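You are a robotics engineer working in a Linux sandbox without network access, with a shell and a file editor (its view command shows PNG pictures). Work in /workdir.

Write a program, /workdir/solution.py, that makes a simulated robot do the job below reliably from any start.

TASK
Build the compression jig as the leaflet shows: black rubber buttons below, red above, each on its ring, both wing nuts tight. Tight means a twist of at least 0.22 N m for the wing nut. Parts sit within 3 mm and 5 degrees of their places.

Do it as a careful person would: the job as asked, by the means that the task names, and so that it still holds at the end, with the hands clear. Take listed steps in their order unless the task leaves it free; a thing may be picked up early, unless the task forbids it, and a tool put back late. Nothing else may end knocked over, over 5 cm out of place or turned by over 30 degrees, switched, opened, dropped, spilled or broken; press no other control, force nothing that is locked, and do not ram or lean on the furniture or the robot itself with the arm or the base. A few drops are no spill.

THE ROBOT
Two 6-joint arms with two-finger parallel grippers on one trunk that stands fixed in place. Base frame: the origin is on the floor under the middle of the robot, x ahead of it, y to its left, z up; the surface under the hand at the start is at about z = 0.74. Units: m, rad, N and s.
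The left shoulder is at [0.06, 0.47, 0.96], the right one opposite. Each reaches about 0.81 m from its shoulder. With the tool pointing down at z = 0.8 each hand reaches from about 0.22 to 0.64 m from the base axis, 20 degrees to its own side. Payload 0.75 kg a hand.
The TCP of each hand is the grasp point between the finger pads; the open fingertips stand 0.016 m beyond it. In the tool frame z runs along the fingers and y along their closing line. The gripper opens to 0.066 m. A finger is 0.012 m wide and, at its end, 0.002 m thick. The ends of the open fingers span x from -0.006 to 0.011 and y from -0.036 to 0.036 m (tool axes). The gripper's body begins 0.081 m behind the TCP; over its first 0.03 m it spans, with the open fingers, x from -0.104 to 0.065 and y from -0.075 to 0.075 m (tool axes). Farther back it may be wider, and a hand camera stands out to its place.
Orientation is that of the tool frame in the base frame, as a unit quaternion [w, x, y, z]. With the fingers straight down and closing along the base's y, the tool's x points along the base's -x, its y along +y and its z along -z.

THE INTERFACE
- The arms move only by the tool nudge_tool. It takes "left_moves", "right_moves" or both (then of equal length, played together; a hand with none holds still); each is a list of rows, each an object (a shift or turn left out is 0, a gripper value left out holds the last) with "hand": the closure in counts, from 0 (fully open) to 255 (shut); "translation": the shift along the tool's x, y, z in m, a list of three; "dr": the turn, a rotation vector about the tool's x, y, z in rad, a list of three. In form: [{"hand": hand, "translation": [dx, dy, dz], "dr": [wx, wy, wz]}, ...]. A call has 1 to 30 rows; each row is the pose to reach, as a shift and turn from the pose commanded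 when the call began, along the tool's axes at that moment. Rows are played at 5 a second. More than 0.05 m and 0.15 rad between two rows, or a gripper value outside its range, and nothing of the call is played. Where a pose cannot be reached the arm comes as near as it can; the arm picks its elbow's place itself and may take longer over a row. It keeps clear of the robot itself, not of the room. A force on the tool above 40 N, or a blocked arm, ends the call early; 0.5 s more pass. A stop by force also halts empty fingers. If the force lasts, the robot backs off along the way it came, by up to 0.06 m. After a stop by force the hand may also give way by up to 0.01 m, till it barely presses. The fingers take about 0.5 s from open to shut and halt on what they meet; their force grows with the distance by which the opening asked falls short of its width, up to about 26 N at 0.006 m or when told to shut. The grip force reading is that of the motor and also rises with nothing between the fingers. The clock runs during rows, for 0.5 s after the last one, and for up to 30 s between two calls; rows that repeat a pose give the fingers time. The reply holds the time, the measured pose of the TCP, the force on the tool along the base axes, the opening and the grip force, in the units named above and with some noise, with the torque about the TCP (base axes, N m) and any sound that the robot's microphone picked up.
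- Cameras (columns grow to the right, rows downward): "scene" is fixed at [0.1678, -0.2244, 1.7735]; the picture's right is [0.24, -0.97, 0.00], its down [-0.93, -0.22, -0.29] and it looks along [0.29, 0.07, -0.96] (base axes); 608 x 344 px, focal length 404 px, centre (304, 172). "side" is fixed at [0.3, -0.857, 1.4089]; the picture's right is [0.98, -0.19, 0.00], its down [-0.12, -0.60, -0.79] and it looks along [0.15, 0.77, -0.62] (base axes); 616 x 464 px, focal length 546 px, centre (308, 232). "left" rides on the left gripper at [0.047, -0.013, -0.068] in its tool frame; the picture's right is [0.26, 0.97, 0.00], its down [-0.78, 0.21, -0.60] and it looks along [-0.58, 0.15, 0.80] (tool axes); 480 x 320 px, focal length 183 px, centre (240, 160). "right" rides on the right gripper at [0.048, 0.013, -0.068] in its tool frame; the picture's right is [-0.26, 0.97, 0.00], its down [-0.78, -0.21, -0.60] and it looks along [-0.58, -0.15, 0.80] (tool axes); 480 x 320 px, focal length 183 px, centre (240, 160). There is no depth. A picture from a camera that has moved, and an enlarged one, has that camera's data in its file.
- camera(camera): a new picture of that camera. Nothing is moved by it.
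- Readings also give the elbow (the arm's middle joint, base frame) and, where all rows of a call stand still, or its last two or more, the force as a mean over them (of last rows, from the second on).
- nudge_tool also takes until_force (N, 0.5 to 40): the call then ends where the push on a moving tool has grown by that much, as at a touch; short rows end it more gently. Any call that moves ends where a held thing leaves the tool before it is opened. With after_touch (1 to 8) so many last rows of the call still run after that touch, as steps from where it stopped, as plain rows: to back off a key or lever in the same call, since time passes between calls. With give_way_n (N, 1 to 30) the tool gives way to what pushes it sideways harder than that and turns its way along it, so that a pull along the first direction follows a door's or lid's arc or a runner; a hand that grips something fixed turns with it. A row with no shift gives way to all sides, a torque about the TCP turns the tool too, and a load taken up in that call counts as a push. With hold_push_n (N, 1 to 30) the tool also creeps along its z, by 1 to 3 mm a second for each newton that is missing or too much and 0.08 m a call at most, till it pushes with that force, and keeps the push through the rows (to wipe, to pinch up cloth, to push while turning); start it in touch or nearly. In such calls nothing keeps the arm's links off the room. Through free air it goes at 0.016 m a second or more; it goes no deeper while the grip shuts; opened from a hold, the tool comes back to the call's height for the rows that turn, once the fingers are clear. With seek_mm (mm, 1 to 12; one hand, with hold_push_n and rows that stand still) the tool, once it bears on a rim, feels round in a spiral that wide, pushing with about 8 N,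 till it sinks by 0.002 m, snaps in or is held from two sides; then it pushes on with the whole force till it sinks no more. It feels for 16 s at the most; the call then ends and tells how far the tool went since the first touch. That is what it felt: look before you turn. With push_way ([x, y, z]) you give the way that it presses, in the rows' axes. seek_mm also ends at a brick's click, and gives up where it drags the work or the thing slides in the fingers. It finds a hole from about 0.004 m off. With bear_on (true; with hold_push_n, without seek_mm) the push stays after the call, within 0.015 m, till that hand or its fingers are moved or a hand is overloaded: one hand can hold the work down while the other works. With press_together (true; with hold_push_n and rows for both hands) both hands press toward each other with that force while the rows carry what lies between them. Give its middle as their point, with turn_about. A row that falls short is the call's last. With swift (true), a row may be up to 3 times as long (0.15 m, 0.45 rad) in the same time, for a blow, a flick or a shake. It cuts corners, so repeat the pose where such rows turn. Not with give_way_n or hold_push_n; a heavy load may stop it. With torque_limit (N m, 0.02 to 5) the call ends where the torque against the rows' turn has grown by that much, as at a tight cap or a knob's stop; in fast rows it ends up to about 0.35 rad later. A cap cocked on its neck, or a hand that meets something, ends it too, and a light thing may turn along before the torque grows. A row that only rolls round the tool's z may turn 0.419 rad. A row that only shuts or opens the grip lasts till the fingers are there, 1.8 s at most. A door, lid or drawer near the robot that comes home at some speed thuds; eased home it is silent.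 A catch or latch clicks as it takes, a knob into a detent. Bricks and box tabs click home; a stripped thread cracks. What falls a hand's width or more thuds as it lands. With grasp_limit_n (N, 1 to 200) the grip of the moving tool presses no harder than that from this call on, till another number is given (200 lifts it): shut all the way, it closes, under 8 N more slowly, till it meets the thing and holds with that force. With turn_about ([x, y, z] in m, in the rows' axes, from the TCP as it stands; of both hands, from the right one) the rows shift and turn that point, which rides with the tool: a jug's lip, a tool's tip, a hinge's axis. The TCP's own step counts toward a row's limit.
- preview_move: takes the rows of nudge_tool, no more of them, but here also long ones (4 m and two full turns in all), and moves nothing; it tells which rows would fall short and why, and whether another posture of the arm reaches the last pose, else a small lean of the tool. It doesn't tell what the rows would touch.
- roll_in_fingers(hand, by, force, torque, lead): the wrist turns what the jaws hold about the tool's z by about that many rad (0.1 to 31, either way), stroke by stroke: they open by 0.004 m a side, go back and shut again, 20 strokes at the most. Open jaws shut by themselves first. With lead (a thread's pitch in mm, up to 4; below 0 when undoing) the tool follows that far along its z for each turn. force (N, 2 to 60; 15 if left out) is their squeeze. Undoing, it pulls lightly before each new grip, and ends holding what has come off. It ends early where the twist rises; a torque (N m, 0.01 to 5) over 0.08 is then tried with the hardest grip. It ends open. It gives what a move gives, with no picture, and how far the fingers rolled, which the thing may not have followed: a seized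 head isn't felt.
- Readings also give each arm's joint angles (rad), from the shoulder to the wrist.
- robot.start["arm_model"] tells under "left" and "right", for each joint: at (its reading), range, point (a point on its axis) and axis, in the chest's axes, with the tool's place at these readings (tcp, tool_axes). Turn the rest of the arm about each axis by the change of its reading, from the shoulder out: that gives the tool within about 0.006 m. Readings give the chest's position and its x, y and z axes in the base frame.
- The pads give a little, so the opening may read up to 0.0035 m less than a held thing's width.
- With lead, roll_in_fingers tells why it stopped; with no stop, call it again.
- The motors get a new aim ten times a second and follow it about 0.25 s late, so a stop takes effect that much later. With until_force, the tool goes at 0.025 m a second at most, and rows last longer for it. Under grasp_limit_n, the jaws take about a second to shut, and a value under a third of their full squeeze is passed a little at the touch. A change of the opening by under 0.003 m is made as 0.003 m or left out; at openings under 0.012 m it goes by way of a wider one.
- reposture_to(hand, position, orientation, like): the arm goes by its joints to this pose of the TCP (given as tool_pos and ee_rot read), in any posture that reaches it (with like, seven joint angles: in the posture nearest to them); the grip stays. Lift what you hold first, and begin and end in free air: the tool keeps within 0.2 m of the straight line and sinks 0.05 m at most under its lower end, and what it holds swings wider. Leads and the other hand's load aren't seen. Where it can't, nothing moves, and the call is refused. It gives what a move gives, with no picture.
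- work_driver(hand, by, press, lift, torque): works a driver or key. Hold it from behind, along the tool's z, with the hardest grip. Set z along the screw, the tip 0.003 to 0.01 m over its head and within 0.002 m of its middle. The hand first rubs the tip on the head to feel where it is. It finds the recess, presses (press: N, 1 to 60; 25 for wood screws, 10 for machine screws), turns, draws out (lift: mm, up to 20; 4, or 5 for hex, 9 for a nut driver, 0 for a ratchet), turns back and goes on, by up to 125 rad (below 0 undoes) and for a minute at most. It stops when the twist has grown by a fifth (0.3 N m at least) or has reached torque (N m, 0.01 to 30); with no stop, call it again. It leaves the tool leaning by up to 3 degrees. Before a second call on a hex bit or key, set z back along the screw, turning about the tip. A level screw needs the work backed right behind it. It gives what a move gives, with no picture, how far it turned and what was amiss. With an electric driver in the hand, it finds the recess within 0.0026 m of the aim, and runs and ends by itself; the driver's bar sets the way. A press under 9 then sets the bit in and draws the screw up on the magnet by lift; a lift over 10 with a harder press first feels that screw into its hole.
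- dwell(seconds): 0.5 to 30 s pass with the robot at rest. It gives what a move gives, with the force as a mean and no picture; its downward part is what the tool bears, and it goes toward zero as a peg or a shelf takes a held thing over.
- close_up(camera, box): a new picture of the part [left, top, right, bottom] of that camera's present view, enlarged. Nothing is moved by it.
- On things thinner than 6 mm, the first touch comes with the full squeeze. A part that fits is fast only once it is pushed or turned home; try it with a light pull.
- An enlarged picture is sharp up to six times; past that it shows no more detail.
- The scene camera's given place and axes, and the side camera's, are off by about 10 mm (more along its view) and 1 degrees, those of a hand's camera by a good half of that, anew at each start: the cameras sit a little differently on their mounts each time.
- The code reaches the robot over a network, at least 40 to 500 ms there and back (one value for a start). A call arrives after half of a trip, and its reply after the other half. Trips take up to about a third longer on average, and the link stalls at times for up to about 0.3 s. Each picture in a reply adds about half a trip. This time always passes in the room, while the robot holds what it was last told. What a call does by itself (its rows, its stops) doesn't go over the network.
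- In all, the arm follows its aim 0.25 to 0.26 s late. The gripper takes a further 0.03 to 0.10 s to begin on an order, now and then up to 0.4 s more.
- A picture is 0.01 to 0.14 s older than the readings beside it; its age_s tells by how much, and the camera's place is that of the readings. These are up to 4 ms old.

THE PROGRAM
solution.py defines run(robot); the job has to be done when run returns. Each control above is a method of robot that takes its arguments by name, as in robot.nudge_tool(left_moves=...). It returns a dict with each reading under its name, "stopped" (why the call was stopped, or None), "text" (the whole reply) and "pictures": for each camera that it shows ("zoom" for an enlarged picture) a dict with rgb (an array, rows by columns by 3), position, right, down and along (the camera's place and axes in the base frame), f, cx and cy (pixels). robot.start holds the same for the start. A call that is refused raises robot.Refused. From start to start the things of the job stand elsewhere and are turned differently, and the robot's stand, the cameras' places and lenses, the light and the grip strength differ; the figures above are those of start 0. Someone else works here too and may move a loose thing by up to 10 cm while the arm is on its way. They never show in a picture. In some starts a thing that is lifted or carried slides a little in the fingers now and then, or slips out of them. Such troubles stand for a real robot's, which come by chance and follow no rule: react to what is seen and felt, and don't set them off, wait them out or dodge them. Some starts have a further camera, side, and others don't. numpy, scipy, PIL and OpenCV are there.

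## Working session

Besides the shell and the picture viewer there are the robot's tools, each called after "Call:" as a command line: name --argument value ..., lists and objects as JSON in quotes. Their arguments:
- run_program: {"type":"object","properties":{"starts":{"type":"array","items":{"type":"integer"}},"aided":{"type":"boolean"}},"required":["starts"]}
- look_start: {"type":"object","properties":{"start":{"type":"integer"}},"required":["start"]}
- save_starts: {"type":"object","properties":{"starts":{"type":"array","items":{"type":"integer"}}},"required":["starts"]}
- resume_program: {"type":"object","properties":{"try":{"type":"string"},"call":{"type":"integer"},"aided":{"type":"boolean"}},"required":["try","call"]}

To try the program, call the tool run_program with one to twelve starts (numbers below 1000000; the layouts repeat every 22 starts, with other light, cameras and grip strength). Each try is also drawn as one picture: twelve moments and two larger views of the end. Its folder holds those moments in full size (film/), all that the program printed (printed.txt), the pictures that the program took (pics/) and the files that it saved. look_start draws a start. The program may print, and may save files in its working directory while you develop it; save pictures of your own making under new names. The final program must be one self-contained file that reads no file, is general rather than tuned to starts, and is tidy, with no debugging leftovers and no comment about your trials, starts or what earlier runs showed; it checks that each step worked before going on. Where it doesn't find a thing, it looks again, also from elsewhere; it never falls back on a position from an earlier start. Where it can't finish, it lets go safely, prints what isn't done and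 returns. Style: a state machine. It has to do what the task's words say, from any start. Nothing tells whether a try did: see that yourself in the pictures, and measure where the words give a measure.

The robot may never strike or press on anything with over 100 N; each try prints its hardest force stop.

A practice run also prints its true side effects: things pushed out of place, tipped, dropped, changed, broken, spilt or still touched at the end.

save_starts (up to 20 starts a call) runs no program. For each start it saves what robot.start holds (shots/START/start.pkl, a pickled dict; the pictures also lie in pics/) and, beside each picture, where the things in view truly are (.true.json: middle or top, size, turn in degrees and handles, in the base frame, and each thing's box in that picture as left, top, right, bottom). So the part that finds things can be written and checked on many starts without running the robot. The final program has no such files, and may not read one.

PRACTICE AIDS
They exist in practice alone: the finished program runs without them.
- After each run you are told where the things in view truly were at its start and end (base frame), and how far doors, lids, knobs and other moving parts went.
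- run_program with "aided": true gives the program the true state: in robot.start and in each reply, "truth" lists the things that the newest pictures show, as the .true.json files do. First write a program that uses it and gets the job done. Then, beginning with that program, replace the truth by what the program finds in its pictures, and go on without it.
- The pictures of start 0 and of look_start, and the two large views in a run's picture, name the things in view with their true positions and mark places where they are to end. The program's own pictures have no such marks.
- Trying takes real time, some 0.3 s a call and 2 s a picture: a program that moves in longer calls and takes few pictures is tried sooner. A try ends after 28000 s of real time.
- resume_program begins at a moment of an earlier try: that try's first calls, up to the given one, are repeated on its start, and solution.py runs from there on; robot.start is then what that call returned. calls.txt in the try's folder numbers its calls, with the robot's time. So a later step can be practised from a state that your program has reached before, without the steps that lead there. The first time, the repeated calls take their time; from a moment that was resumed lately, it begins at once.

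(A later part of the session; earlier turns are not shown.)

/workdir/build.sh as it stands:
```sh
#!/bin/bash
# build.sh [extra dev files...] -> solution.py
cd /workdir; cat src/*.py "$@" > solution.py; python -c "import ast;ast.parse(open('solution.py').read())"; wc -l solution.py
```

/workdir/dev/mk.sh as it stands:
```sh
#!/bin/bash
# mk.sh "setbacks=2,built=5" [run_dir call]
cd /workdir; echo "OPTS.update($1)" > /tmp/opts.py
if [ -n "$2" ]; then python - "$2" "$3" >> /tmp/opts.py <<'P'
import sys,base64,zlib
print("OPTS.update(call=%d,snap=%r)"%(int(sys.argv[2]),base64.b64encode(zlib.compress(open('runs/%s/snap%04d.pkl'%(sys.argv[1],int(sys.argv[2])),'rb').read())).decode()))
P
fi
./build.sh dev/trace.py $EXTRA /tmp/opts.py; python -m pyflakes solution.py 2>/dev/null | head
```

View /workdir/pics/m.png

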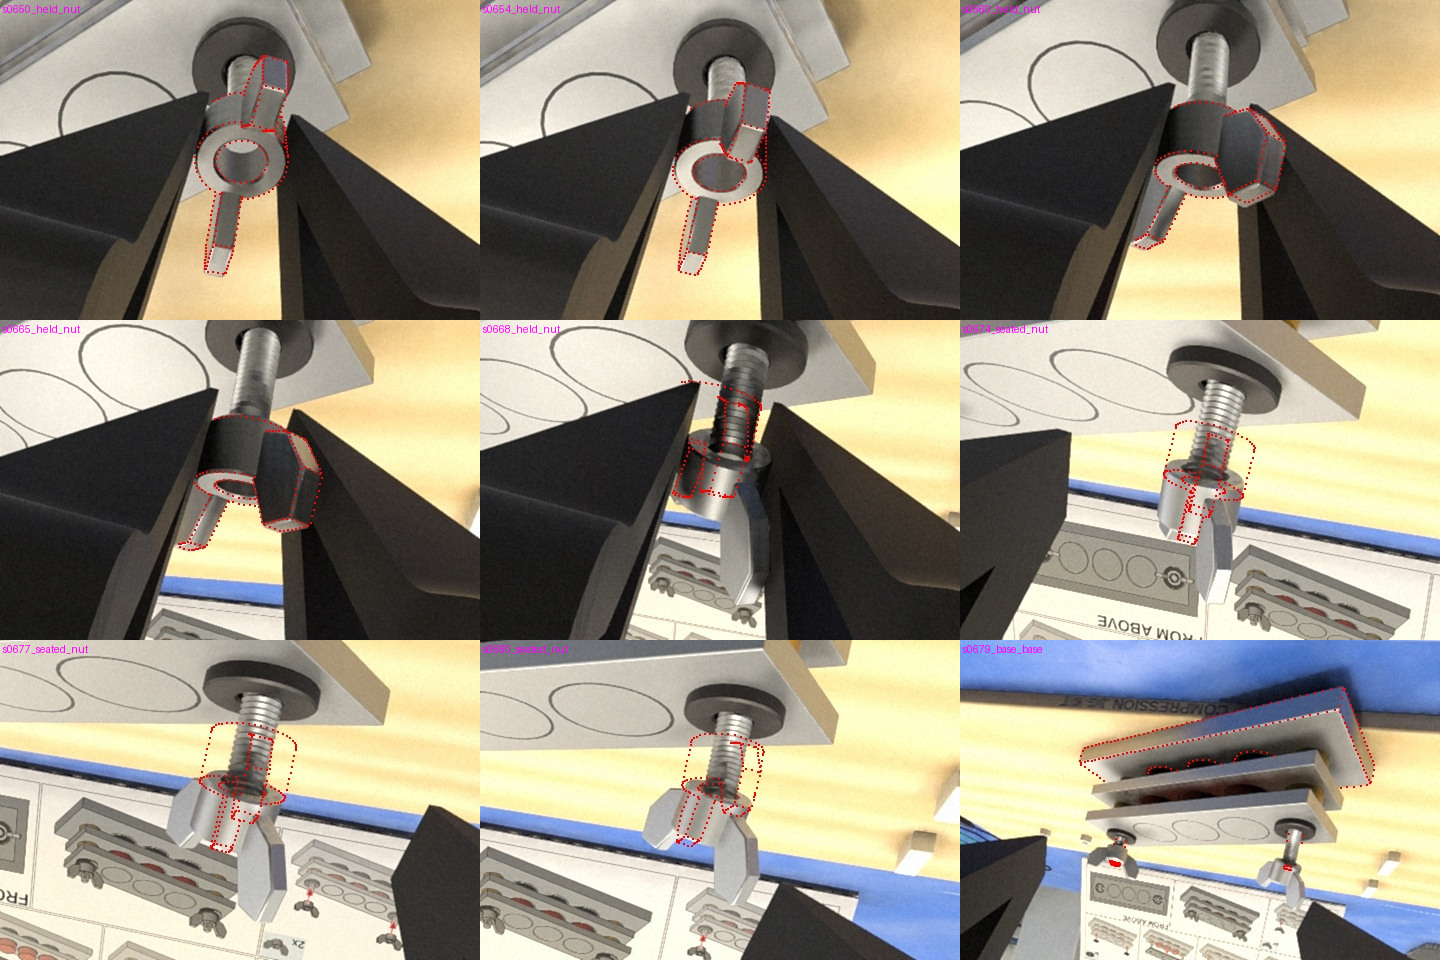

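```bash
cd /workdir; cat src/40_parts.py; tail -4 runs/048_start236/trace.txt | cut -c1-900; for r in runs/048_*; do echo $r; awk '/SEAT$/{buf=""} {buf=buf"\n"$0} /INSPECT/{ if (buf ~ /held nut/) print buf; buf=""}' $r/trace.txt | grep "held nut.*inbase" | sed 's/.*trust/t/; s/notruth//; s/err.*inbase/inbase/' | tr '\n' '|' | cut -c1-900; echo; done
```

```text
# ---------------------------------------------------------------- the parts (sizes in mm)

TABLE, BOARD_TOP = 0.740, 0.752
BASE_TOP = BOARD_TOP + 12 * MM
STUD_X, STUD_TOP, RING_X = 70, 65, 36
STUDS, RINGS = (-STUD_X, STUD_X), (-RING_X, 0, RING_X)
THREAD_PITCH, HUB_HEIGHT = 1.25 * MM, 10
WING = np.array([[6, -8.7], [14.7, -6], [20, 1], [18.9, 8.5], [12.3, 8.5], [6.2, -1]])
BOARD_HALF = np.array([160, 350]) * MM
BEAM_FRONT, PEG_HEIGHT = 0.195, 8 * MM


def wing(side):
    return Block(*[np.c_[side * WING[:, 0], [y] * 6, WING[:, 1]] for y in (-1.85, 1.85)])


SHAPES = {
    "base": Shape([Block.box(189, 69.5, -11.9, 0)] + [Drum(3.95, 0, STUD_TOP - 1.1, x) for x in STUDS],
                  [((x, 0, 0), 15.6, 1) for x in RINGS] + [((x, 0, STUD_TOP), 3, 0) for x in STUDS]),
    "stud": Shape([Drum(3.95, -12, -1.1)], [((0, 0, 0), 3, 0)]),
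    "plate": Shape([Block.box(169.3, 49.5, -4, 4)],
                   [((x, 0, 4), 15.6, 1) for x in RINGS] + [((x, 0, 4), 4.7, 0) for x in STUDS]),
    "spacer": Shape([Drum(10.9, -4.8, 4.8, bore=4.9)]),
    "washer": Shape([Drum(11.5, -2, 2, bore=4.4)]),
    "black": Shape([Drum(14.4, -6, 6)]),
    "red": Shape([Drum(14.4, -6, 6)]),
    "nut": Shape([Drum(8, -HUB_HEIGHT, 0, bore=4.4), wing(1), wing(-1)]),
    "board": Shape([Block.box(*2 * BOARD_HALF / MM, -12, 0)]),
    "rim": Shape([Block.box(2, 160, -12, 0.7, middle=-0.7)]),
    "risers": Shape([Block.box(160, 44, -10, 0)]),
    "peg": Shape([Drum(9, -PEG_HEIGHT / MM, 0)]),
    "leaflet": Shape([Block.box(140 - x, 440, 0, 2.3 * x + 9, middle=70 + x / 2) for x in range(0, 124, 4)]),
    "beam": Shape([Block.box(2 * BEAM_FRONT / MM, 1220, 0, 850)])}
BOARD_RIM = Shape([], lines=SHAPES["board"].solids[0].lines[4:8])
RIM_LINES = [Shape([], lines=[np.array([[0, -60, z], [0, 60, z]]) * MM for z in levels]) for levels in ((0,), (0, -12))]
STANDS = {"plate": "risers", "washer": "peg"}

# The leaflet's steps: the part, where along the base it goes, and how high its underside then is.
LAYERS = (("spacer", STUDS, 0), ("black", RINGS, 0), ("plate", (0,), 12.5),
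          ("spacer", STUDS, 20.5), ("red", RINGS, 20.5), ("plate", (0,), 33),
          ("washer", STUDS, 41), ("nut", STUDS, 45))
BUTTONS = ("black", "red")


class Thing:
    """Something on the bench, or, with its pose given in the base's frame, a seat of the jig."""

    def __init__(self, kind, T):
        self.kind, self.shape, self.pose = kind, SHAPES[kind], T

    @property
    def place(self):
        return self.pose[:3, 3]

    @property
    def corners(self):
        return carry(self.pose, self.shape.corners)


def laid(kind, R, place, level):
    """The pose with the orientation R in which a part touches a level surface at this place."""
    return pose([place[0], place[1], level - (SHAPES[kind].corners @ R[2]).min()], R)


def leaflet_seats():
    return [Thing(kind, laid(kind, np.eye(3), (x * MM, 0), level * MM)) for kind, row, level in LAYERS for x in row]


class Relief:
    """Height maps of some things, a millimetre to the cell: a fine one, and a coarse one with wide margins."""

    CORNER, SIZE = np.array([-0.1, -0.9]), np.array([1200, 1800])

    def __init__(self, things):
        self.fine, self.coarse = np.full((2, *self.SIZE), TABLE, np.float32)
        solids = [carry(thing.pose, solid.corners) for thing in things for solid in thing.shape.solids]
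        for corners in sorted(solids, key=lambda corners: corners[:, 2].max()):
            hull = cv2.convexHull(self.cells(corners)[:, ::-1].astype(np.int32))
            for heights, margin in ((self.fine, 1), (self.coarse, 8)):
                cv2.fillConvexPoly(heights, hull, corners[:, 2].max())
                cv2.polylines(heights, [hull], True, corners[:, 2].max(), 2 * margin)

    def cells(self, points):
        return np.clip(((points[..., :2] - self.CORNER) / MM + 0.5).astype(int), 0, self.SIZE - 1)

    def under(self, points, coarse=False):
        cells = self.cells(points)
        return (self.coarse if coarse else self.fine)[cells[..., 0], cells[..., 1]].astype(float)

    def clearance(self, points, coarse=False):
        return (points[..., 2] - self.under(points, coarse)).min(-1)
2124 #1070 RECOVER
2124 #1070 STOPPED BY OPTS
2124 #1071    FINAL bra[71,2,5] bra[-69,0,5] bla[36,1,6] bla[-35,0,6] bla[0,1,6] pre[0,1,16] bra[-70,0,25] bra[69,1,25] red[36,1,27] red[0,1,27] red[-36,-1,27] pre[0,0,37] thi[-69,-1,43] thi[69,1,43] win[69,1,62]
2124 #1071 END cpu 547
runs/048_start220
t0.86 H[1.  0.2 7.5] pitch0 w15.2 inbase[-69.3  -1.7  69.4]|t0.84 H[1.  0.1 7.5] pitch-0 w15.2 inbase[-70.   -0.1  59.6]|t0.90 H[1.1 0.3 6.6] pitch-1 w15.2  inbase[-10.5  44.8  92. ]|t0.88 H[1.1 0.3 6.8] pitch-1 w15.2  inbase[68.4 -2.5 67.4]|t0.88 H[0.8 0.3 7.3] pitch-1 w15.2  inbase[69.1 -1.2 68.6]|t0.89 H[0.8 0.3 7.2] pitch-1 w15.2  inbase[68.9  0.7 72.6]|t0.88 H[1.1 0.3 6.6] pitch-2 w15.2  inbase[69.4  0.6 61.3]|

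runs/048_start223
t0.86 H[1.3 0.1 5.4] pitch-1 w15.2 inbase[-31.6   0.5  88.4]|t0.84 H[1.4 0.2 5.3] pitch-2 w15.2 inbase[-69.9   0.1  71.4]|t0.83 H[1.4 0.2 5.3] pitch-1 w15.2 inbase[-68.3  -1.9  75.3]|t0.84 H[1.8 0.1 3.6] pitch-1 w15.2 inbase[-69.   -1.4  73.4]|t0.82 H[1.7 0.  3.6] pitch-0 w15.2 inbase[-69.5   0.3  60.2]|t0.81 H[-0.3  0.   7.5] pitch-0 w15.2  inbase[70.5  0.3 72.9]|t0.85 H[-0.3  0.   7.5] pitch-0 w15.2  inbase[70.  -0.6 61.3]|

runs/048_start226
t0.88 H[2.7 0.5 8. ] pitch-3 w15.4  inbase[-69.6   0.9  72.1]|t0.87 H[2.4 0.4 8.5] pitch-2 w15.4  inbase[-68.3   0.3  73.8]|t0.86 H[2.3 0.3 8.8] pitch-2 w15.4  inbase[-70.    0.9  61.1]|t0.87 H[0.4 0.3 6.1] pitch-1 w15.4 inbase[32.1 -1.5 92.3]|t0.88 H[0.4 0.3 6.1] pitch-1 w15.4 inbase[70.1  0.6 71. ]|t0.83 H[0.5 0.5 5.5] pitch-4 w15.4 inbase[70.5  0.4 60. ]|

runs/048_start227
t0.85 H[0.7 0.3 5.7] pitch-2 w15.2 inbase[-68.9  -1.1  71.4]|t0.88 H[0.6 0.3 5.9] pitch-1 w15.2 inbase[-70.   -0.6  57.5]|t0.88 H[2.3 0.4 5.3] pitch-2 w15.2  inbase[69.6 -0.5 72.9]|t0.88 H[2.4 0.4 5.3] pitch-2 w15.2  inbase[70.3  0.6 59.5]|

runs/048_start229
t0.87 H[2.1 0.2 7.4] pitch-1 w15.2  inbase[-69.8  -1.1  71.6]|t0.85 H[2.  0.2 7.3] pitch-3 w15.2  inbase[-69.6   0.9  69.3]|t0.87 H[2.4 0.3 6.5] pitch-4 w15.2  inbase[-70.9  -0.9  60.8]|t0.89 H[1.8 0.3 6.4] pitch-2 w15.2 inbase[ 29.  -46.3  88.9]|t0.87 H[1.7 0.2 6.9] pitch-2 w15.2 inbase[70.3  0.4 72.3]|t0.87 H[1.6 0.2 7. ] pitch-2 w15.2 inbase[69.9  0.3 60. ]|

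runs/048_start232
t0.86 H[ 1.3 -0.1  7.9] pitch-3 w15.2  inbase[-70.5   0.7  72.6]|t0.85 H[ 1.2 -0.1  8.1] pitch-4 w15.2  inbase[-70.1   1.4  71.6]|t0.85 H[ 1.1 -0.1  8.3] pitch-4 w15.2  inbase[-69.6   0.3  61.5]|t0.83 H[0.6 0.2 6.8] pitch-8 w15.2 inbase[-11.8 -43.7  88.3]|t0.84 H[0.9 0.3 6.4] pitch-8 w15.2 inbase[68.8 -0.7 73.5]|t0.85 H[0.8 0.3 6.4] pitch-8 w15.2 inbase[67.7 -0.7 72.6]|t0.86 H[0.8 0.3 6.6] pitch-8 w15.2 inbase[68.7  0.1 60.4]|

runs/048_start233
t0.89 H[ 1.1 -0.3  6.7] pitch-1 w15.2  inbase[-69.3  -0.2  71. ]|t0.91 H[ 1.1 -0.3  6.6] pitch-1 w15.2  inbase[-70.6  -0.2  58.7]|t0.83 H[2.2 0.3 8.4] pitch-2 w15.2 inbase[69.9  0.4 75. ]|t0.82 H[2.2 0.3 8.4] pitch-3 w15.2 inbase[69.3  0.  69.2]|t0.82 H[2.1 0.3 8.4] pitch-2 w15.2 inbase[70.1 -0.1 60.3]|

runs/048_start234
t0.88 H[2.6 0.2 6.1] pitch-2 w15.1 inbase[-69.2   0.7  70.2]|t0.90 H[2.7 0.2 5.9] pitch-3 w15.1 inbase[-69.7   0.5  58.9]|t0.90 H[1.5 0.1 5.4] pitch-2 w15.1  inbase[69.8  1.6 72.7]|t0.81 H[0.6 0.  3.8] pitch-21 w14.3  inbase[69.8  0.6 62.3]|t0.83 H[0.7 0.1 3.4] pitch-20 w14.3  inbase[69.   0.5 71. ]|t0.82 H[0.8 0.3 2.8] pitch-21 w14.3  inbase[70.   0.  73.3]|t0.81 H[1.2 0.3 2.1] pitch-21 w14.3  inbase[69.2  2.  59.4]|

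runs/048_start235
t0.86 H[ 0.5 -0.   7.9] pitch-1 w15.2 inbase[-70.    3.2  70. ]|t0.86 H[ 0.4 -0.   8. ] pitch-2 w15.2 inbase[-67.2   1.   74.3]|t0.85 H[ 0.4 -0.2  7. ] pitch-9 w15.2 inbase[-71.    1.8  73. ]|t0.85 H[ 0.4 -0.4  5.8] pitch-17 w15.4 inbase[-71.   -0.9  62.7]|t0.85 H[ 0.4 -0.3  6.1] pitch-18 w15.2 inbase[-68.3   0.8  70.6]|t0.84 H[-1.4 -0.1  4.8] pitch-24 w14.3 inbase[-71.    2.1  73.4]|t0.85 H[-1.5 -0.1  4.9] pitch-24 w14.3 inbase[-71.9   0.7  59.8]|t0.87 H[ 1.4 -0.1  6.3] pitch1 w15.4  inbase[70.  -0.4 69.2]|t0.85 H[ 1.3 -0.1  6.5] pitch1 w15.4  inbase[70.4  1.5 58.2]|

runs/048_start236
t0.81 H[1.5 0.5 5.9] pitch-3 w15.2 inbase[-70.2  -0.4  72.7]|t0.80 H[0.4 0.3 5.2] pitch-16 w15.4 inbase[-71.9   1.5  73.5]|t0.83 H[0.3 0.2 5.4] pitch-16 w15.4 inbase[-69.9   0.5  60.1]|t0.88 H[ 2.1 -0.3  5.2] pitch-2 w15.0  inbase[71.2  0.6 72.6]|t0.80 H[ 1.5 -0.6  2.3] pitch-12 w15.0  inbase[71.8  1.5 74.8]|t0.80 H[-0.3 -0.4  0.4] pitch-27 w14.3  inbase[74.   1.3 74.8]|t0.78 H[-0.9 -0.7 -1.4] pitch-36 w14.3  inbase[76.4  3.7 73.5]|t0.69 H[ 0.2 -4.1  6.2] pitch-50 w14.3  inbase[68.5  1.2 54.9]|

runs/048_start237
t0.92 H[ 2.8 -0.5  7.7] pitch-1 w15.0 inbase[-69.1  -0.4  71.9]|t0.87 H[ 2.4 -0.6  6.6] pitch-10 w15.0 inbase[-72.    1.3  72.9]|t0.85 H[ 2.3 -0.6  6.7] pitch-10 w15.0 inbase[-70.6   0.9  60.5]|t0.86 H[0.5 0.4 5.9] pitch-1 w15.0  inbase[69.3 -1.1 74.4]|t0.84 H[0.3 0.4 5.5] pitch-5 w15.0  inbase[66.4 -1.  71.9]|t0.85 H[-0.1  0.4  5. ] pitch-8 w15.0  inbase[68.1 -0.2 73.8]|t0.85 H[-0.3  0.4  5.3] pitch-8 w15.0  inbase[69.1  0.1 61. ]|

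runs/048_start241
t0.86 H[1.3 0.  7.1] pitch-0 w15.1 inbase[-70.5   1.5  71.8]|t0.85 H[1.3 0.2 6.3] pitch-5 w15.1 inbase[-69.5   0.5  59.7]|t0.86 H[1.3 0.1 7.3] pitch-1 w15.1  inbase[70.   0.5 73. ]|t0.85 H[1.3 0.1 7.3] pitch-2 w15.1  inbase[69.2 -1.3 73. ]|t0.87 H[1.9 0.2 6.5] pitch-2 w15.1  inbase[69.7  1.4 60.8]|
```

View /workdir/runs/048_start236/film.png

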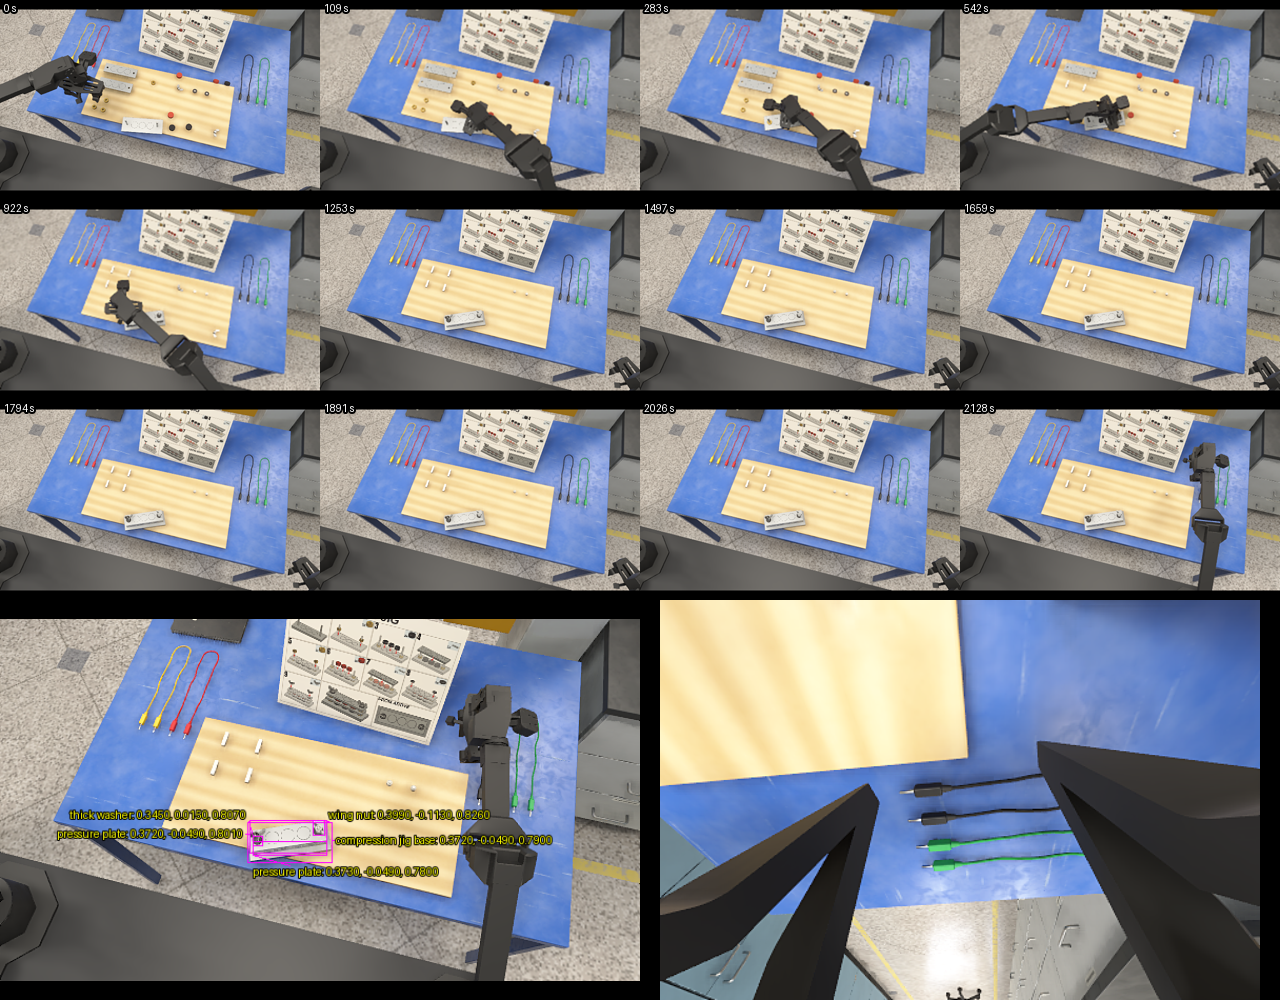

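```bash
cd /workdir; ./build.sh; wc -l solution.py; sed -n 1,330p src/60_plan.py
```

```text
2431 solution.py
2431 solution.py


# ---------------------------------------------------------------- planning how to hold and move a part

HOVER = 45 * MM
LEAN_STEP = 5 * DEG
LEANS = np.arange(-11, 8) * LEAN_STEP
REGRASP_COST, SCOOP_COST = 3.0, 8.0


def finger_points(opening):
    """Points on the lower parts of both fingers, in the tool's frame."""
    return np.array([(x, side * (opening / MM / 2 + y), 15.05 - back)
                     for back in (0, 3, 7, 12, 18, 26, 36, 48, 62)
                     for x in np.linspace(-1.6 - 0.363 * back, 8.4 + 0.191 * back, 3)
                     for y in (0.44 + 0.1 * back, 2 + 0.462 * back) for side in (1, -1)]) * MM


def body_points(side):
    """Points on the gripper's body, its camera and the wrist, in the tool's frame."""
    across = np.linspace(-75, 75, 11)
    body = [(x, y, -81) for x in np.linspace(-104, 65, 12) for y in across]
    rear = [(x, y, z) for x, z in ((-118, -111), (-118, -140), (65, -111)) for y in across]
    lens = NOMINAL_MOUNT[side][:3, 3] + np.array([4.5, 0, -6]) * MM
    camera = lens + 12 * MM * np.vstack([UP, unit(headings(60)[..., 0] + UP), headings(90)[..., 0]])
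    return np.vstack([np.array(body + rear) * MM, camera, circle(-0.2 * UP, 0.045, 1)[::2, :3]])


class Grip:
    """A way to hold a kind of part (lengths in mm, angles in degrees).

    The fingers close along the part's direction `closing`, or across its axis if that is None, level but for `bank`.
    Their tips go `sink` below the part's point `at`, or up to `give` less where something is in the way.
    They must not point along `shun`, where they would reach across the rest of the part.
    The part may be let go up to `tip` degrees off a pose of rest, and then drops into it.
    A grip that `rights` its part takes it lying on its side, and puts it down nearly upright.
    A ring that is held `aside` is taken by its wall, with the corner of one leaning finger in its hole.
    The fingers may shut by up to `slack` more than the part's width.
    """

    def __init__(self, width, force, sink, give, tip, closing=None, reference=2, at=(0, 0, 0), shun=(0, 0, 0), slant=8,
                 play=4.5, gap=0.8, press=0.0, middle=3.4, corner=4.5, aside=0.0, slack=5.5, bank=0,
                 two_faced=True, seats=True, rights=False, cost=0.0):
        self.width, self.opening = width * MM, min(width + 2 * play, 62) * MM
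        self.sink, self.give, self.gap, self.at = sink * MM, give * MM, gap * MM, np.array(at) * MM
        self.force, self.tip, self.slant, self.shun = force, tip * DEG, slant * DEG, np.array(shun, float)
        self.closing, self.reference, self.middle, self.corner = closing, reference, middle * MM, corner * MM
        self.bank = spin(0, bank * DEG)
        self.period, self.seats, self.rights, self.cost = PI if two_faced else 2 * PI, seats, rights, cost
        self.press, self.aside, self.slack = press * MM, aside * MM, slack * MM
        self.fingers = finger_points(self.opening)

    def angle(self, held):
        """How far the part is pitched in the fingers; held is its pose in the tool's frame."""
        return wrap(np.arctan2(held[..., 0, self.reference], -held[..., 2, self.reference]), self.period)

    def settled(self, held):
        """The pose in the tool's frame to which the shutting fingers bring a part."""
        if self.closing is None:
            now, then = held[:3, 2], unit(held[:3, 2] * [1, 0, 1])
        else:
            now = unit(held[:3, :3] @ self.closing)
            then = np.array([0, np.sign(now[1]), 0])
        turned = rot_exp(np.cross(now, then)) @ held[:3, :3]
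        return pose(carry(held, self.at) * [1, 0, 1] + [0, self.aside, 0] - turned @ self.at, turned)

    def candidates(self, poses, leans):
        """Tool poses for a part at each of these poses, and the number of the pose that each is for."""
        if self.closing is None:
            axes = poses[:, :3, 2]
            downhill = np.where(lean_of(poses) > self.slant / 2, np.arctan2(axes[:, 1], axes[:, 0]), 0)
            yaws = downhill[:, None] + np.arange(24) * 15 * DEG
            fitting = abs(spin(2, yaws)[..., 1] @ axes[:, :, None])[..., 0] < np.sin(self.slant)
        else:
            axes = poses[:, :3, :3] @ self.closing
            yaws = np.arctan2(axes[:, 1], axes[:, 0])[:, None] + [PI / 2, -PI / 2]
            fitting = np.repeat(abs(axes[:, 2:]) < np.sin(self.slant), 2, axis=1)
        leans = leans[abs(leans) > 27 * DEG] if self.aside else leans
        which = np.repeat(np.nonzero(fitting)[0], len(leans))
        leans, yaws = (grid.ravel() for grid in np.meshgrid(leans, yaws[fitting]))
        R = spin(2, yaws) @ self.bank @ spin(1, leans) @ DOWN
        along = self.middle - self.corner * np.clip(np.sin(leans) / 0.45, -1, 1)
        contact = np.stack(np.broadcast_arrays(along, self.aside, FINGERTIP[2]), -1)
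        corner_drop = 5 * MM * abs(np.sin(leans)) + (along - FINGERTIP[0]) * np.sin(leans)
        places = carry(poses[which], self.at[None])[:, 0] - (R @ contact[..., None])[..., 0]
        allowed = (poses[which, :3, :3] @ self.shun * R[..., 2]).sum(1) < 0.2
        return pose(places + UP * (corner_drop - self.sink)[:, None], R)[allowed], which[allowed]

    def rightings(self, shape):
        """For each pitch in the fingers: its angle, the cost, and the tool's pose relative to the upright part.

        The part is tilted, just enough for the hand to clear the board, and drops upright when it is let go.
        """
        helds = inv(self.candidates(pose(R=LYING[None]), LEANS)[0]) @ pose(R=LYING)
        tilts = np.arange(0, 36, 3) * DEG
        parts = pose(R=rot_exp((tilts[:, None, None] * headings(10)[..., 0]).reshape(-1, 3)))
        floor = shape.corners[:, 2].min()
        parts[:, 2, 3] = floor - carry(parts, shape.corners)[..., 2].min(1)
        body, found = np.vstack([body_points("left"), body_points("right")]), []
        for held in helds:
            tools = parts @ inv(held)
            room, drop = (carry(tools, points)[..., 2].min(1) - floor for points in (body, self.fingers))
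            cost = ((lean_of(parts) / (20 * DEG)) ** 2
                    + np.maximum(4 - room / (4 * MM), 0) + np.maximum(2 - drop / MM, 0))
            if cost.min() < 5:
                found.append((self.angle(held), cost.min(), tools[cost.argmin()]))
        return map(np.array, zip(*found))

    def rate(self, arm, tools, relief, lift):
        """The cost of each tool pose, infinite if it is out of reach or blocked, and the poses raised clear."""
        cost, tools = np.full(len(tools), np.inf), tools.copy()
        q, high = arm.chain.inverse(tools), arm.chain.inverse(shifted(tools, UP * lift))
        good = arm.reaches(q, 0.08) & arm.reaches(high, 0.04) & (abs(q[:, 5] - high[:, 5]) < 1)
        q, fingers = q[good], carry(tools[good], self.fingers)
        rise = np.maximum(self.gap - relief.clearance(fingers), 0)
        crowded = np.clip(self.gap - rise - relief.clearance(fingers, coarse=True), 0, 5 * MM)
        room = rise + relief.clearance(carry(tools[good], body_points(arm.side)), coarse=True)
        bend = np.minimum(q[:, 2], high[good, 2]) - ELBOW_BEND
        cost[good] = np.where(
            (rise <= self.give) & (room > 4 * MM),
            self.cost + (lean_of(tools[good]) / (30 * DEG)) ** 2 + rise / min(self.give, 3 * MM) * (self.sink != 0)
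            + crowded / (8 * MM)
            + np.maximum(1.5 - room / (12 * MM), 0) + 2.5 * np.maximum(0.55 - bend, 0)
            + 0.3 * q[:, 3] ** 2 + 0.04 * q[:, 5] ** 2 + 2 * np.maximum(abs(q[:, 5]) - 2.5, 0)
            + 15 * np.maximum(q[:, 1] - JOINT_HIGH[1] + 0.12, 0), np.inf)
        tools[good, 2, 3] += rise
        return cost, tools


BUTTON_GRIP = Grip(29, 14, sink=5.3, give=4.3, tip=50)
GRIPS = {
    "black": [BUTTON_GRIP], "red": [BUTTON_GRIP],
    "spacer": [Grip(22, 18, sink=3.8, give=4.5, tip=50, play=4),
               *[Grip(7.6, 18, sink=-1.6, give=1.6, tip=30, play=2.5, gap=0, press=1.5, aside=7.6 * s,
                      seats=False, cost=8.0)
                 for s in (1, -1)]],
    "washer": [Grip(23, 18, sink=2.2, give=1.8, tip=15, play=4)],
    "plate": [Grip(50, 200, sink=6.5, give=4, tip=0, closing=(0, 1, 0), two_faced=False)],
    "nut": [Grip(16, 15, sink=2, give=1.5, tip=10, closing=(0, 1, 0), at=(0, 0, -5), middle=0.8, play=6,
                 two_faced=False),
            Grip(40, 6, sink=8.5, give=5, tip=5, closing=(1, 0, 0), at=(0, 0, 2), slant=22, gap=-0.5, press=3,
                 two_faced=False, seats=False, rights=True, cost=4.0),
            *[Grip(11.5, 15, sink=6, give=5, tip=5, closing=(0.82, 0, -0.57 * s), at=(15 * s, 0, 3),
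                   shun=(0.57 * s, 0, 0.82), slant=23, play=3.5, press=1.7, corner=2.5,
                   two_faced=False, seats=False, rights=True)
              for s in (1, -1)],
            Grip(11, 15, sink=1.5, give=2, tip=20, closing=(0, 0, 1), reference=0, at=(0, 0, -5), slant=15, play=4,
                 two_faced=False, seats=False, cost=1.0)]}
TABLE_SIZE = 2, max(map(len, GRIPS.values())), round(2 * PI / LEAN_STEP)
STUD_GRIP = Grip(8, 200, sink=0, give=45, tip=0, play=9, gap=9, corner=0)


def scoops(thing):
    """Grips of last resort for a small part: they straddle it just as it lies, and squeeze it till it stays."""
    body, grips = thing.shape.solids[0].corners / MM, []
    middle = body.mean(0)
    height = ((body - middle) @ thing.pose[2, :3]).max()
    for way in headings(5, 180)[..., 0] @ thing.pose[:3, :3]:
        spread = (thing.shape.corners / MM - middle) @ way
        askew = np.arccos(min(max(abs(way[2]), abs(way[1]) if thing.kind == "nut" else norm(way[:2])), 1))
        grips += [Grip(np.ptp(spread), 14, sink, give=sink + height - 1.5, tip=0, closing=way, gap=0.4, press=1,
                       bank=bank, at=middle + way * (spread.max() + spread.min()) / 2, slack=np.ptp(spread) - 1.5,
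                       seats=False, cost=(askew / (25 * DEG)) ** 2 + (5 - sink) / 2 + abs(bank) / 20)
                  for sink, bank in ((5, 0), (2, 0), (-1, 0), (3, -13), (3, 13))]
    return grips


def hover(tool):
    """The pose from which a hand sees the part that it is to take in this pose."""
    ahead = tool[:3, 2] * [1, 1, 0]
    return shifted(tool, HOVER * (UP - ahead * norm(ahead)))


class Holds:
    """All the workable ways for the arms to hold a part at some poses; arrays with one entry for each way."""

    def __init__(self, arms, kind, poses, relief, lift=HOVER, seating=False, righting=False, more_grips=()):
        columns = []
        for number, grip in enumerate([*GRIPS[kind], *more_grips]):
            if seating and not grip.seats:
                continue
            if grip in GRIPS["nut"][1:]:
                usable = np.flatnonzero(poses[:, 2, 2] < 0.9)
                tools, which = grip.candidates(poses[usable], LEANS)
                which = usable[which]
            else:
                tools, which = grip.candidates(poses, np.zeros(1) if seating and kind == "nut" else LEANS)
            angles = grip.angle(np.swapaxes(tools[:, :3, :3], 1, 2) @ poses[which, :3, :3])
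            ways = [(tools, which, angles, 0.0)]
            if righting and grip.rights:
                upright = np.flatnonzero(poses[:, 2, 2] > 0.9)
                for angle, cost, tool in zip(*grip.rightings(SHAPES[kind])):
                    ways.append((poses[upright] @ tool, upright, np.full(len(upright), angle),
                                 cost - 0.8 * (lean_of(tool) / (30 * DEG)) ** 2))
            for tools, which, angles, extra in ways:
                for index, arm in enumerate(arms):
                    cost, raised = grip.rate(arm, tools, relief, lift)
                    rows = (cost + extra, raised, which, angles, np.full(len(cost), index), np.full(len(cost), number))
                    columns.append([row[np.isfinite(cost)] for row in rows])
        self.cost, self.tools, self.which, self.angle, self.arm, self.grip = map(np.concatenate, zip(*columns))
        self.key = self.arm, self.grip, np.round(self.angle / LEAN_STEP).astype(int)

    def table(self, extra=0.0):
        """The least cost for each arm, grip and pitch in the fingers."""
        least = np.full(TABLE_SIZE, np.inf)
        np.minimum.at(least, self.key, self.cost + extra)
        return least


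def tipping_cost(angle, grip):
    return np.where(abs(angle) < grip.tip + 0.6 * LEAN_STEP, (angle / (25 * DEG)) ** 2, np.inf)


class Route:
    """How to get one kind of part to a goal: at once, or by way of rests on the board where it is gripped anew.

    With no goal, any rest will do.
    """

    def __init__(self, arms, bench, kind, goal, chance, keep_out=(), ignore=()):
        self.arms, self.bench, self.kind, self.goal, self.chance = arms, bench, kind, goal, chance
        self.grips, relief = GRIPS[kind], bench.relief(without=ignore if len(ignore) == 1 else ())
        self.poses = self.rest_poses(Relief(bench.furniture() + [bench.base] + bench.loose + list(keep_out)))
        self.rests = Holds(arms, kind, self.poses, relief, righting=True)
        self.to_go = np.full(TABLE_SIZE, np.inf)
        self.value = 2.0 * (lean_of(self.poses) > 1)
        if goal is None:
            self.to_go = self.by_rest()
            return
        goals = goal[None] @ pose(R=headings(15, 180) if kind == "nut" else np.eye(3)[None])
        lift = HOVER if kind in BUTTONS else BASE_TOP + (STUD_TOP + 25) * MM - goal[2, 3]
        self.ends = Holds(arms, kind, goals, relief, lift, seating=True)
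        self.to_go = self.ends.table()
        for _ in range(3):
            self.value = np.full(len(self.poses), np.inf)
            np.minimum.at(self.value, self.rests.which, self.rests.cost + self.to_go[self.rests.key])
            self.to_go = np.minimum(self.to_go, self.by_rest())

    def rest_poses(self, relief):
        """Poses of rest on free spots all over the board."""
        room = cv2.distanceTransform((abs(relief.fine - BOARD_TOP) < MM).astype(np.uint8), cv2.DIST_L2, 5) * MM
        free = np.argwhere(room[::4, ::4] > min(SHAPES[self.kind].radius + 14 * MM, 70 * MM)) * 4
        spots = list(free[self.chance.integers(len(free), size=1)]) if len(free) else []
        apart = np.full(len(free), np.inf)
        while 0 < len(spots) < 30:
            apart = np.minimum(apart, norm(free - spots[-1], axis=1))
            spots.append(free[apart.argmax()])
        turns = {"nut": [*headings(30), *headings(30) @ LYING], "plate": headings(30, 180)}
        poses = np.array([laid(self.kind, R, spot * MM + Relief.CORNER, BOARD_TOP)
                          for spot in spots for R in turns.get(self.kind, [np.eye(3)])]).reshape(-1, 4, 4)
        if self.kind == "plate":
            rim = BOARD_RIM.outline(UP, 40 * MM)[:, [1, 0, 2]] * [0.09, 0.03, 0] / [*BOARD_HALF[::-1], 1]
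            poses = poses[(abs(relief.under(carry(poses, rim), coarse=True) - BOARD_TOP) < MM).all(1)]
        return poses

    def by_rest(self):
        """The cost to go for a part in the hand that is first put down."""
        table = self.rests.table(REGRASP_COST + self.value[self.rests.which])
        for number, grip in enumerate(self.grips):
            table[:, number] = np.min([np.roll(table[:, number], k, -1) + tipping_cost(k * LEAN_STEP, grip)
                                       for k in range(-10, 11)], axis=0)
        return table

    def turning_cost(self, holds):
        """Prefers holds that leave each hand turned much as it is."""
        now = np.array([arm.tool for arm in self.arms])[holds.arm]
        return 0.04 * norm(now[:, :3, :3] - holds.tools[:, :3, :3], axis=(1, 2))

    def pick(self, thing, failed=(), ready=None):
        """The cost, arm, grip and tool pose of the best way to pick a thing up.

        Ways that failed are avoided, and those near the pose of an arm that stands ready are preferred.
        Where the thing is seen to lie lower than its ground, the ground is taken to be that much lower.
        """
        relief, last_resorts = self.bench.relief(without=[thing]), [] if self.kind == "plate" else scoops(thing)
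        may_fall = self.kind == "nut" and relief.under(thing.corners).min() < BOARD_TOP - MM
        if self.kind != "nut":
            relief.fine -= np.clip(relief.under(thing.corners).min() - thing.corners[:, 2].min(), 0, 3 * MM)
        holds = Holds(self.arms, self.kind, thing.pose[None], relief, more_grips=last_resorts)
        failed = [tool for tool in failed if norm(thing.place - tool[:3, 3]) < 0.04]
        cost = holds.cost + self.turning_cost(holds)
        regular = holds.grip < len(self.grips)
        cost[regular] += self.to_go[tuple(key[regular] for key in holds.key)] + 4 * len(failed) + 12 * may_fall
        cost[~regular] += SCOOP_COST + REGRASP_COST + self.value.min(initial=50)
        if ready:
            near = norm(holds.tools[:, :3, :3] - ready.tool[:3, :3], axis=(1, 2)) < 0.5
            cost -= 0.7 * near * (holds.arm == self.arms.index(ready))
        for tool in failed:
            cost += 1.5 * (norm(holds.tools - tool, axis=(1, 2)) < 0.5)
        if not np.isfinite(cost).any():
            return np.inf, None, None, None
        best = cost.argmin()
        return cost[best], self.arms[holds.arm[best]], (self.grips + last_resorts)[holds.grip[best]], holds.tools[best]

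    def put(self, arm, grip, held, seating):
        """The tool pose in which to let go of a held part, and its pose of rest, or None if that is the goal."""
        if grip not in self.grips:
            return self.put_as_held(arm, grip, held)
        choices = []
        for holds in [self.rests] + ([self.ends] if seating and self.goal is not None else []):
            off = wrap(holds.angle - grip.angle(held), grip.period)
            if holds is self.rests:
                cost = (holds.cost + REGRASP_COST + self.value[holds.which].clip(None, 50)
                        + np.minimum(tipping_cost(off, grip), 20 + abs(off) / DEG))
            else:
                cost = holds.cost + np.where(abs(off) < 9 * DEG, (off / (4 * DEG)) ** 2, np.inf)
            cost[(holds.arm != self.arms.index(arm)) | (holds.grip != self.grips.index(grip))] = np.inf
            if np.isfinite(cost).any():
                best = (cost + self.turning_cost(holds)).argmin()
                rest = self.poses[holds.which[best]] if holds is self.rests else None
                choices.append((cost[best], len(choices), holds.tools[best], rest))
        return min(choices)[2:] if choices else self.put_as_held(arm, grip, held)

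    def put_as_held(self, arm, grip, held):
        """The tool pose and the part's pose for putting it on a free spot, tilted just as it is."""
        parts = np.array([laid(self.kind, R, spot, BOARD_TOP) for spot in np.unique(self.poses[:, :2, 3], axis=0)
                          for R in headings(15) @ (arm.tool @ held)[:3, :3]]).reshape(-1, 4, 4)
        cost, tools = grip.rate(arm, parts @ inv(held), self.bench.relief(), HOVER)
        if self.kind == "plate" or not np.isfinite(cost).any():
            raise Setback(f"there is nowhere to put the {self.kind} as it is held")
        best = (cost + 20 * abs(norm(parts[:, :2, 3] - arm.chain.shoulder[:2], axis=1) - 0.47)).argmin()
        return tools[best], parts[best]


# ---------------------------------------------------------------- planning where to slide the base

def state_of(base):
    return np.array([base[0, 3], base[1, 3], yaw_of(base)])
```

```bash
cd /workdir; sed -n 280,300p src/80_build.py; cat dev/lib.py; cat dev/lab.sh; ls dev
```

```text
            goal = goal if self.wanted[0].kind == kind else None
        else:
            self.wanted = [thing for thing in self.bench.loose if thing.kind == kind]
        if not self.wanted:
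            return self.search
        self.route = Route(self.arms, self.bench, self.wanted[0].kind, goal, self.chance, ignore=self.wanted)
        return self.fetch

    def plan_drag(self, site):
        for ends, shifts, states in site.plans(self.chance):
            hold = site.stud_hold(self.arms, ends[0], shifts[0])
            self.wanted = site.in_the_way(states)[:1]
            if self.wanted:
                self.route = Route(self.arms, self.bench, self.wanted[0].kind, None, self.chance,
                                   [Thing("base", base_at(state)) for state in states])
                if np.isfinite(self.route.pick(self.wanted[0])[0]):
                    return self.fetch
            elif hold:
                self.pull = (*hold, ends[0], shifts[0])
                return self.drag
        self.drags += 1
import glob,sys,pickle
sys.path.insert(0,'/workdir/dev')
for _f in sorted(glob.glob('/workdir/src/*.py')): exec(compile(open(_f).read(),_f,'exec'))
from plot import plot,grid
np.set_printoptions(precision=2,suppress=True,linewidth=170)
def mkview(v): return View(dict(rgb=v[0],f=v[2],cx=v[3][0]+.5,cy=v[3][1]+.5),v[1])
def draw(v,items,s=1.5,others=(),text=None,crop=None):
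    im=cv2.resize(v.rgb,None,fx=s,fy=s,interpolation=cv2.INTER_CUBIC).copy()
    for (shape,T),c in zip(items,[(255,0,0),(0,200,0),(0,0,255),(255,0,255)]*9):
        for u in v.outline(shape,T,others,gap=4)[1]: cv2.circle(im,tuple(int(x) for x in (u+.5)*s),1,c,-1)
    if text: cv2.putText(im,text,(4,14),0,.5,(255,0,255),1)
    return im
import json,os
from PIL import Image
class Rec: pass
def load_views(run, pick=lambda name: True):
    out=[]; pics=[(f,json.load(open(f))) for f in sorted(glob.glob(f'/workdir/runs/{run}/pics/*_zoom.json'),key=lambda f:int(os.path.basename(f).split('_')[0]))]; k=0
    for call,name,cam,f,centre,Ts,truth,others,tool,width,base in pickle.load(open(f'/workdir/runs/{run}/views.pkl','rb')):
        j=k
        while j<len(pics) and not(abs(pics[j][1]['f']-f)<.06 and abs(pics[j][1]['cx']-.5-centre[0])<.06 and abs(pics[j][1]['cy']-.5-centre[1])<.06): j+=1
        if j==len(pics): continue
        k=j+1
        if not pick(name) or not Ts: continue
        r=Rec(); r.call,r.name,r.T,r.truth,r.tool,r.width,r.base,r.run=call,name,Ts[0],truth,tool,width,base,run; r.kind=name.split('_')[1]
        r.others=[(SHAPES[n],T) for n,T in others]
        r.view=View(dict(rgb=np.array(Image.open(pics[j][0][:-4]+'png').convert('RGB')),f=f,cx=centre[0]+.5,cy=centre[1]+.5),cam,[(finger_shapes(width)[1],tool)])
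        out.append(r)
    return out
def runs(pat): return sorted(os.path.basename(d) for d in glob.glob('/workdir/runs/'+pat) if os.path.exists(d+'/views.pkl'))
def load_snap(run,call):
    import io
    fs=[f for f in sorted(glob.glob(f'/workdir/runs/{run}/snap*.pkl')) if int(f[-8:-4])<=call]
    class U(pickle.Unpickler):
        def persistent_load(s,p): return SHAPES[p[1]] if p[0]=='shape' else GRIPS[p[1]][p[2]] if p[0]=='grip' else globals()[p[1]]
    return U(open(fs[-1],'rb')).load()
KIND=dict(brass='spacer',thick='washer',red='red',black='black',wing='nut',pressure='plate',compression='base')
def true_of(r,kind,p):
    c=[t for t in r.truth if KIND.get(t['name'].split()[0])==kind]
    return min(c,key=lambda t:norm(p-t['centre'])) if c else None
#!/bin/bash
# lab.sh run_dir call experiment.py
cd /workdir; EXTRA="dev/peep.py dev/lab.py $3" dev/mk.sh "watch=0" $1 $2
a1.py
a2.py
a3.py
a4.py
a5.py
a6.py
a7.py
b1.py
b2.py
b3.py
bench0.pkl
bench1.pkl
bench10.pkl
bench11.pkl
bench12.pkl
bench15.pkl
bench16.pkl
bench18.pkl
bench19.pkl
bench2.pkl
bench3.pkl
bench33.pkl
bench4.pkl
bench46.pkl
bench6.pkl
bench7.pkl
bench8.pkl
bench9.pkl
brief.py
btn.py
btn2.py
btn3.py
c1.py
c2.py
drift.py
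e1.py
e2.py
endpeek.py
fit0.py
kin.py
lab.py
lab.sh
lib.py
log5.pkl
m1.py
m2.py
m3.py
m4.py
mk.sh
mock.py
nuth.py
nuts.py
peep.py
plot.py
replay.py
scr.py
seatstat.py
sub.py
t_edge.py
t_first.py
t_held.py
t_loose.py
t_ov.py
t_plan.py
t_stud.py
t_survey.py
t_tint.py
t_why.py
tr.sh
trace.py
v1.py
v2.py
v3.py
v4.py
v5.py
v6.py
v7.py
v8.py
watch.py
x1.py
x2.py
x3.py
x4.py
x5.py
x6.py
x_common.py
x_nut.py
x_tips.py
```

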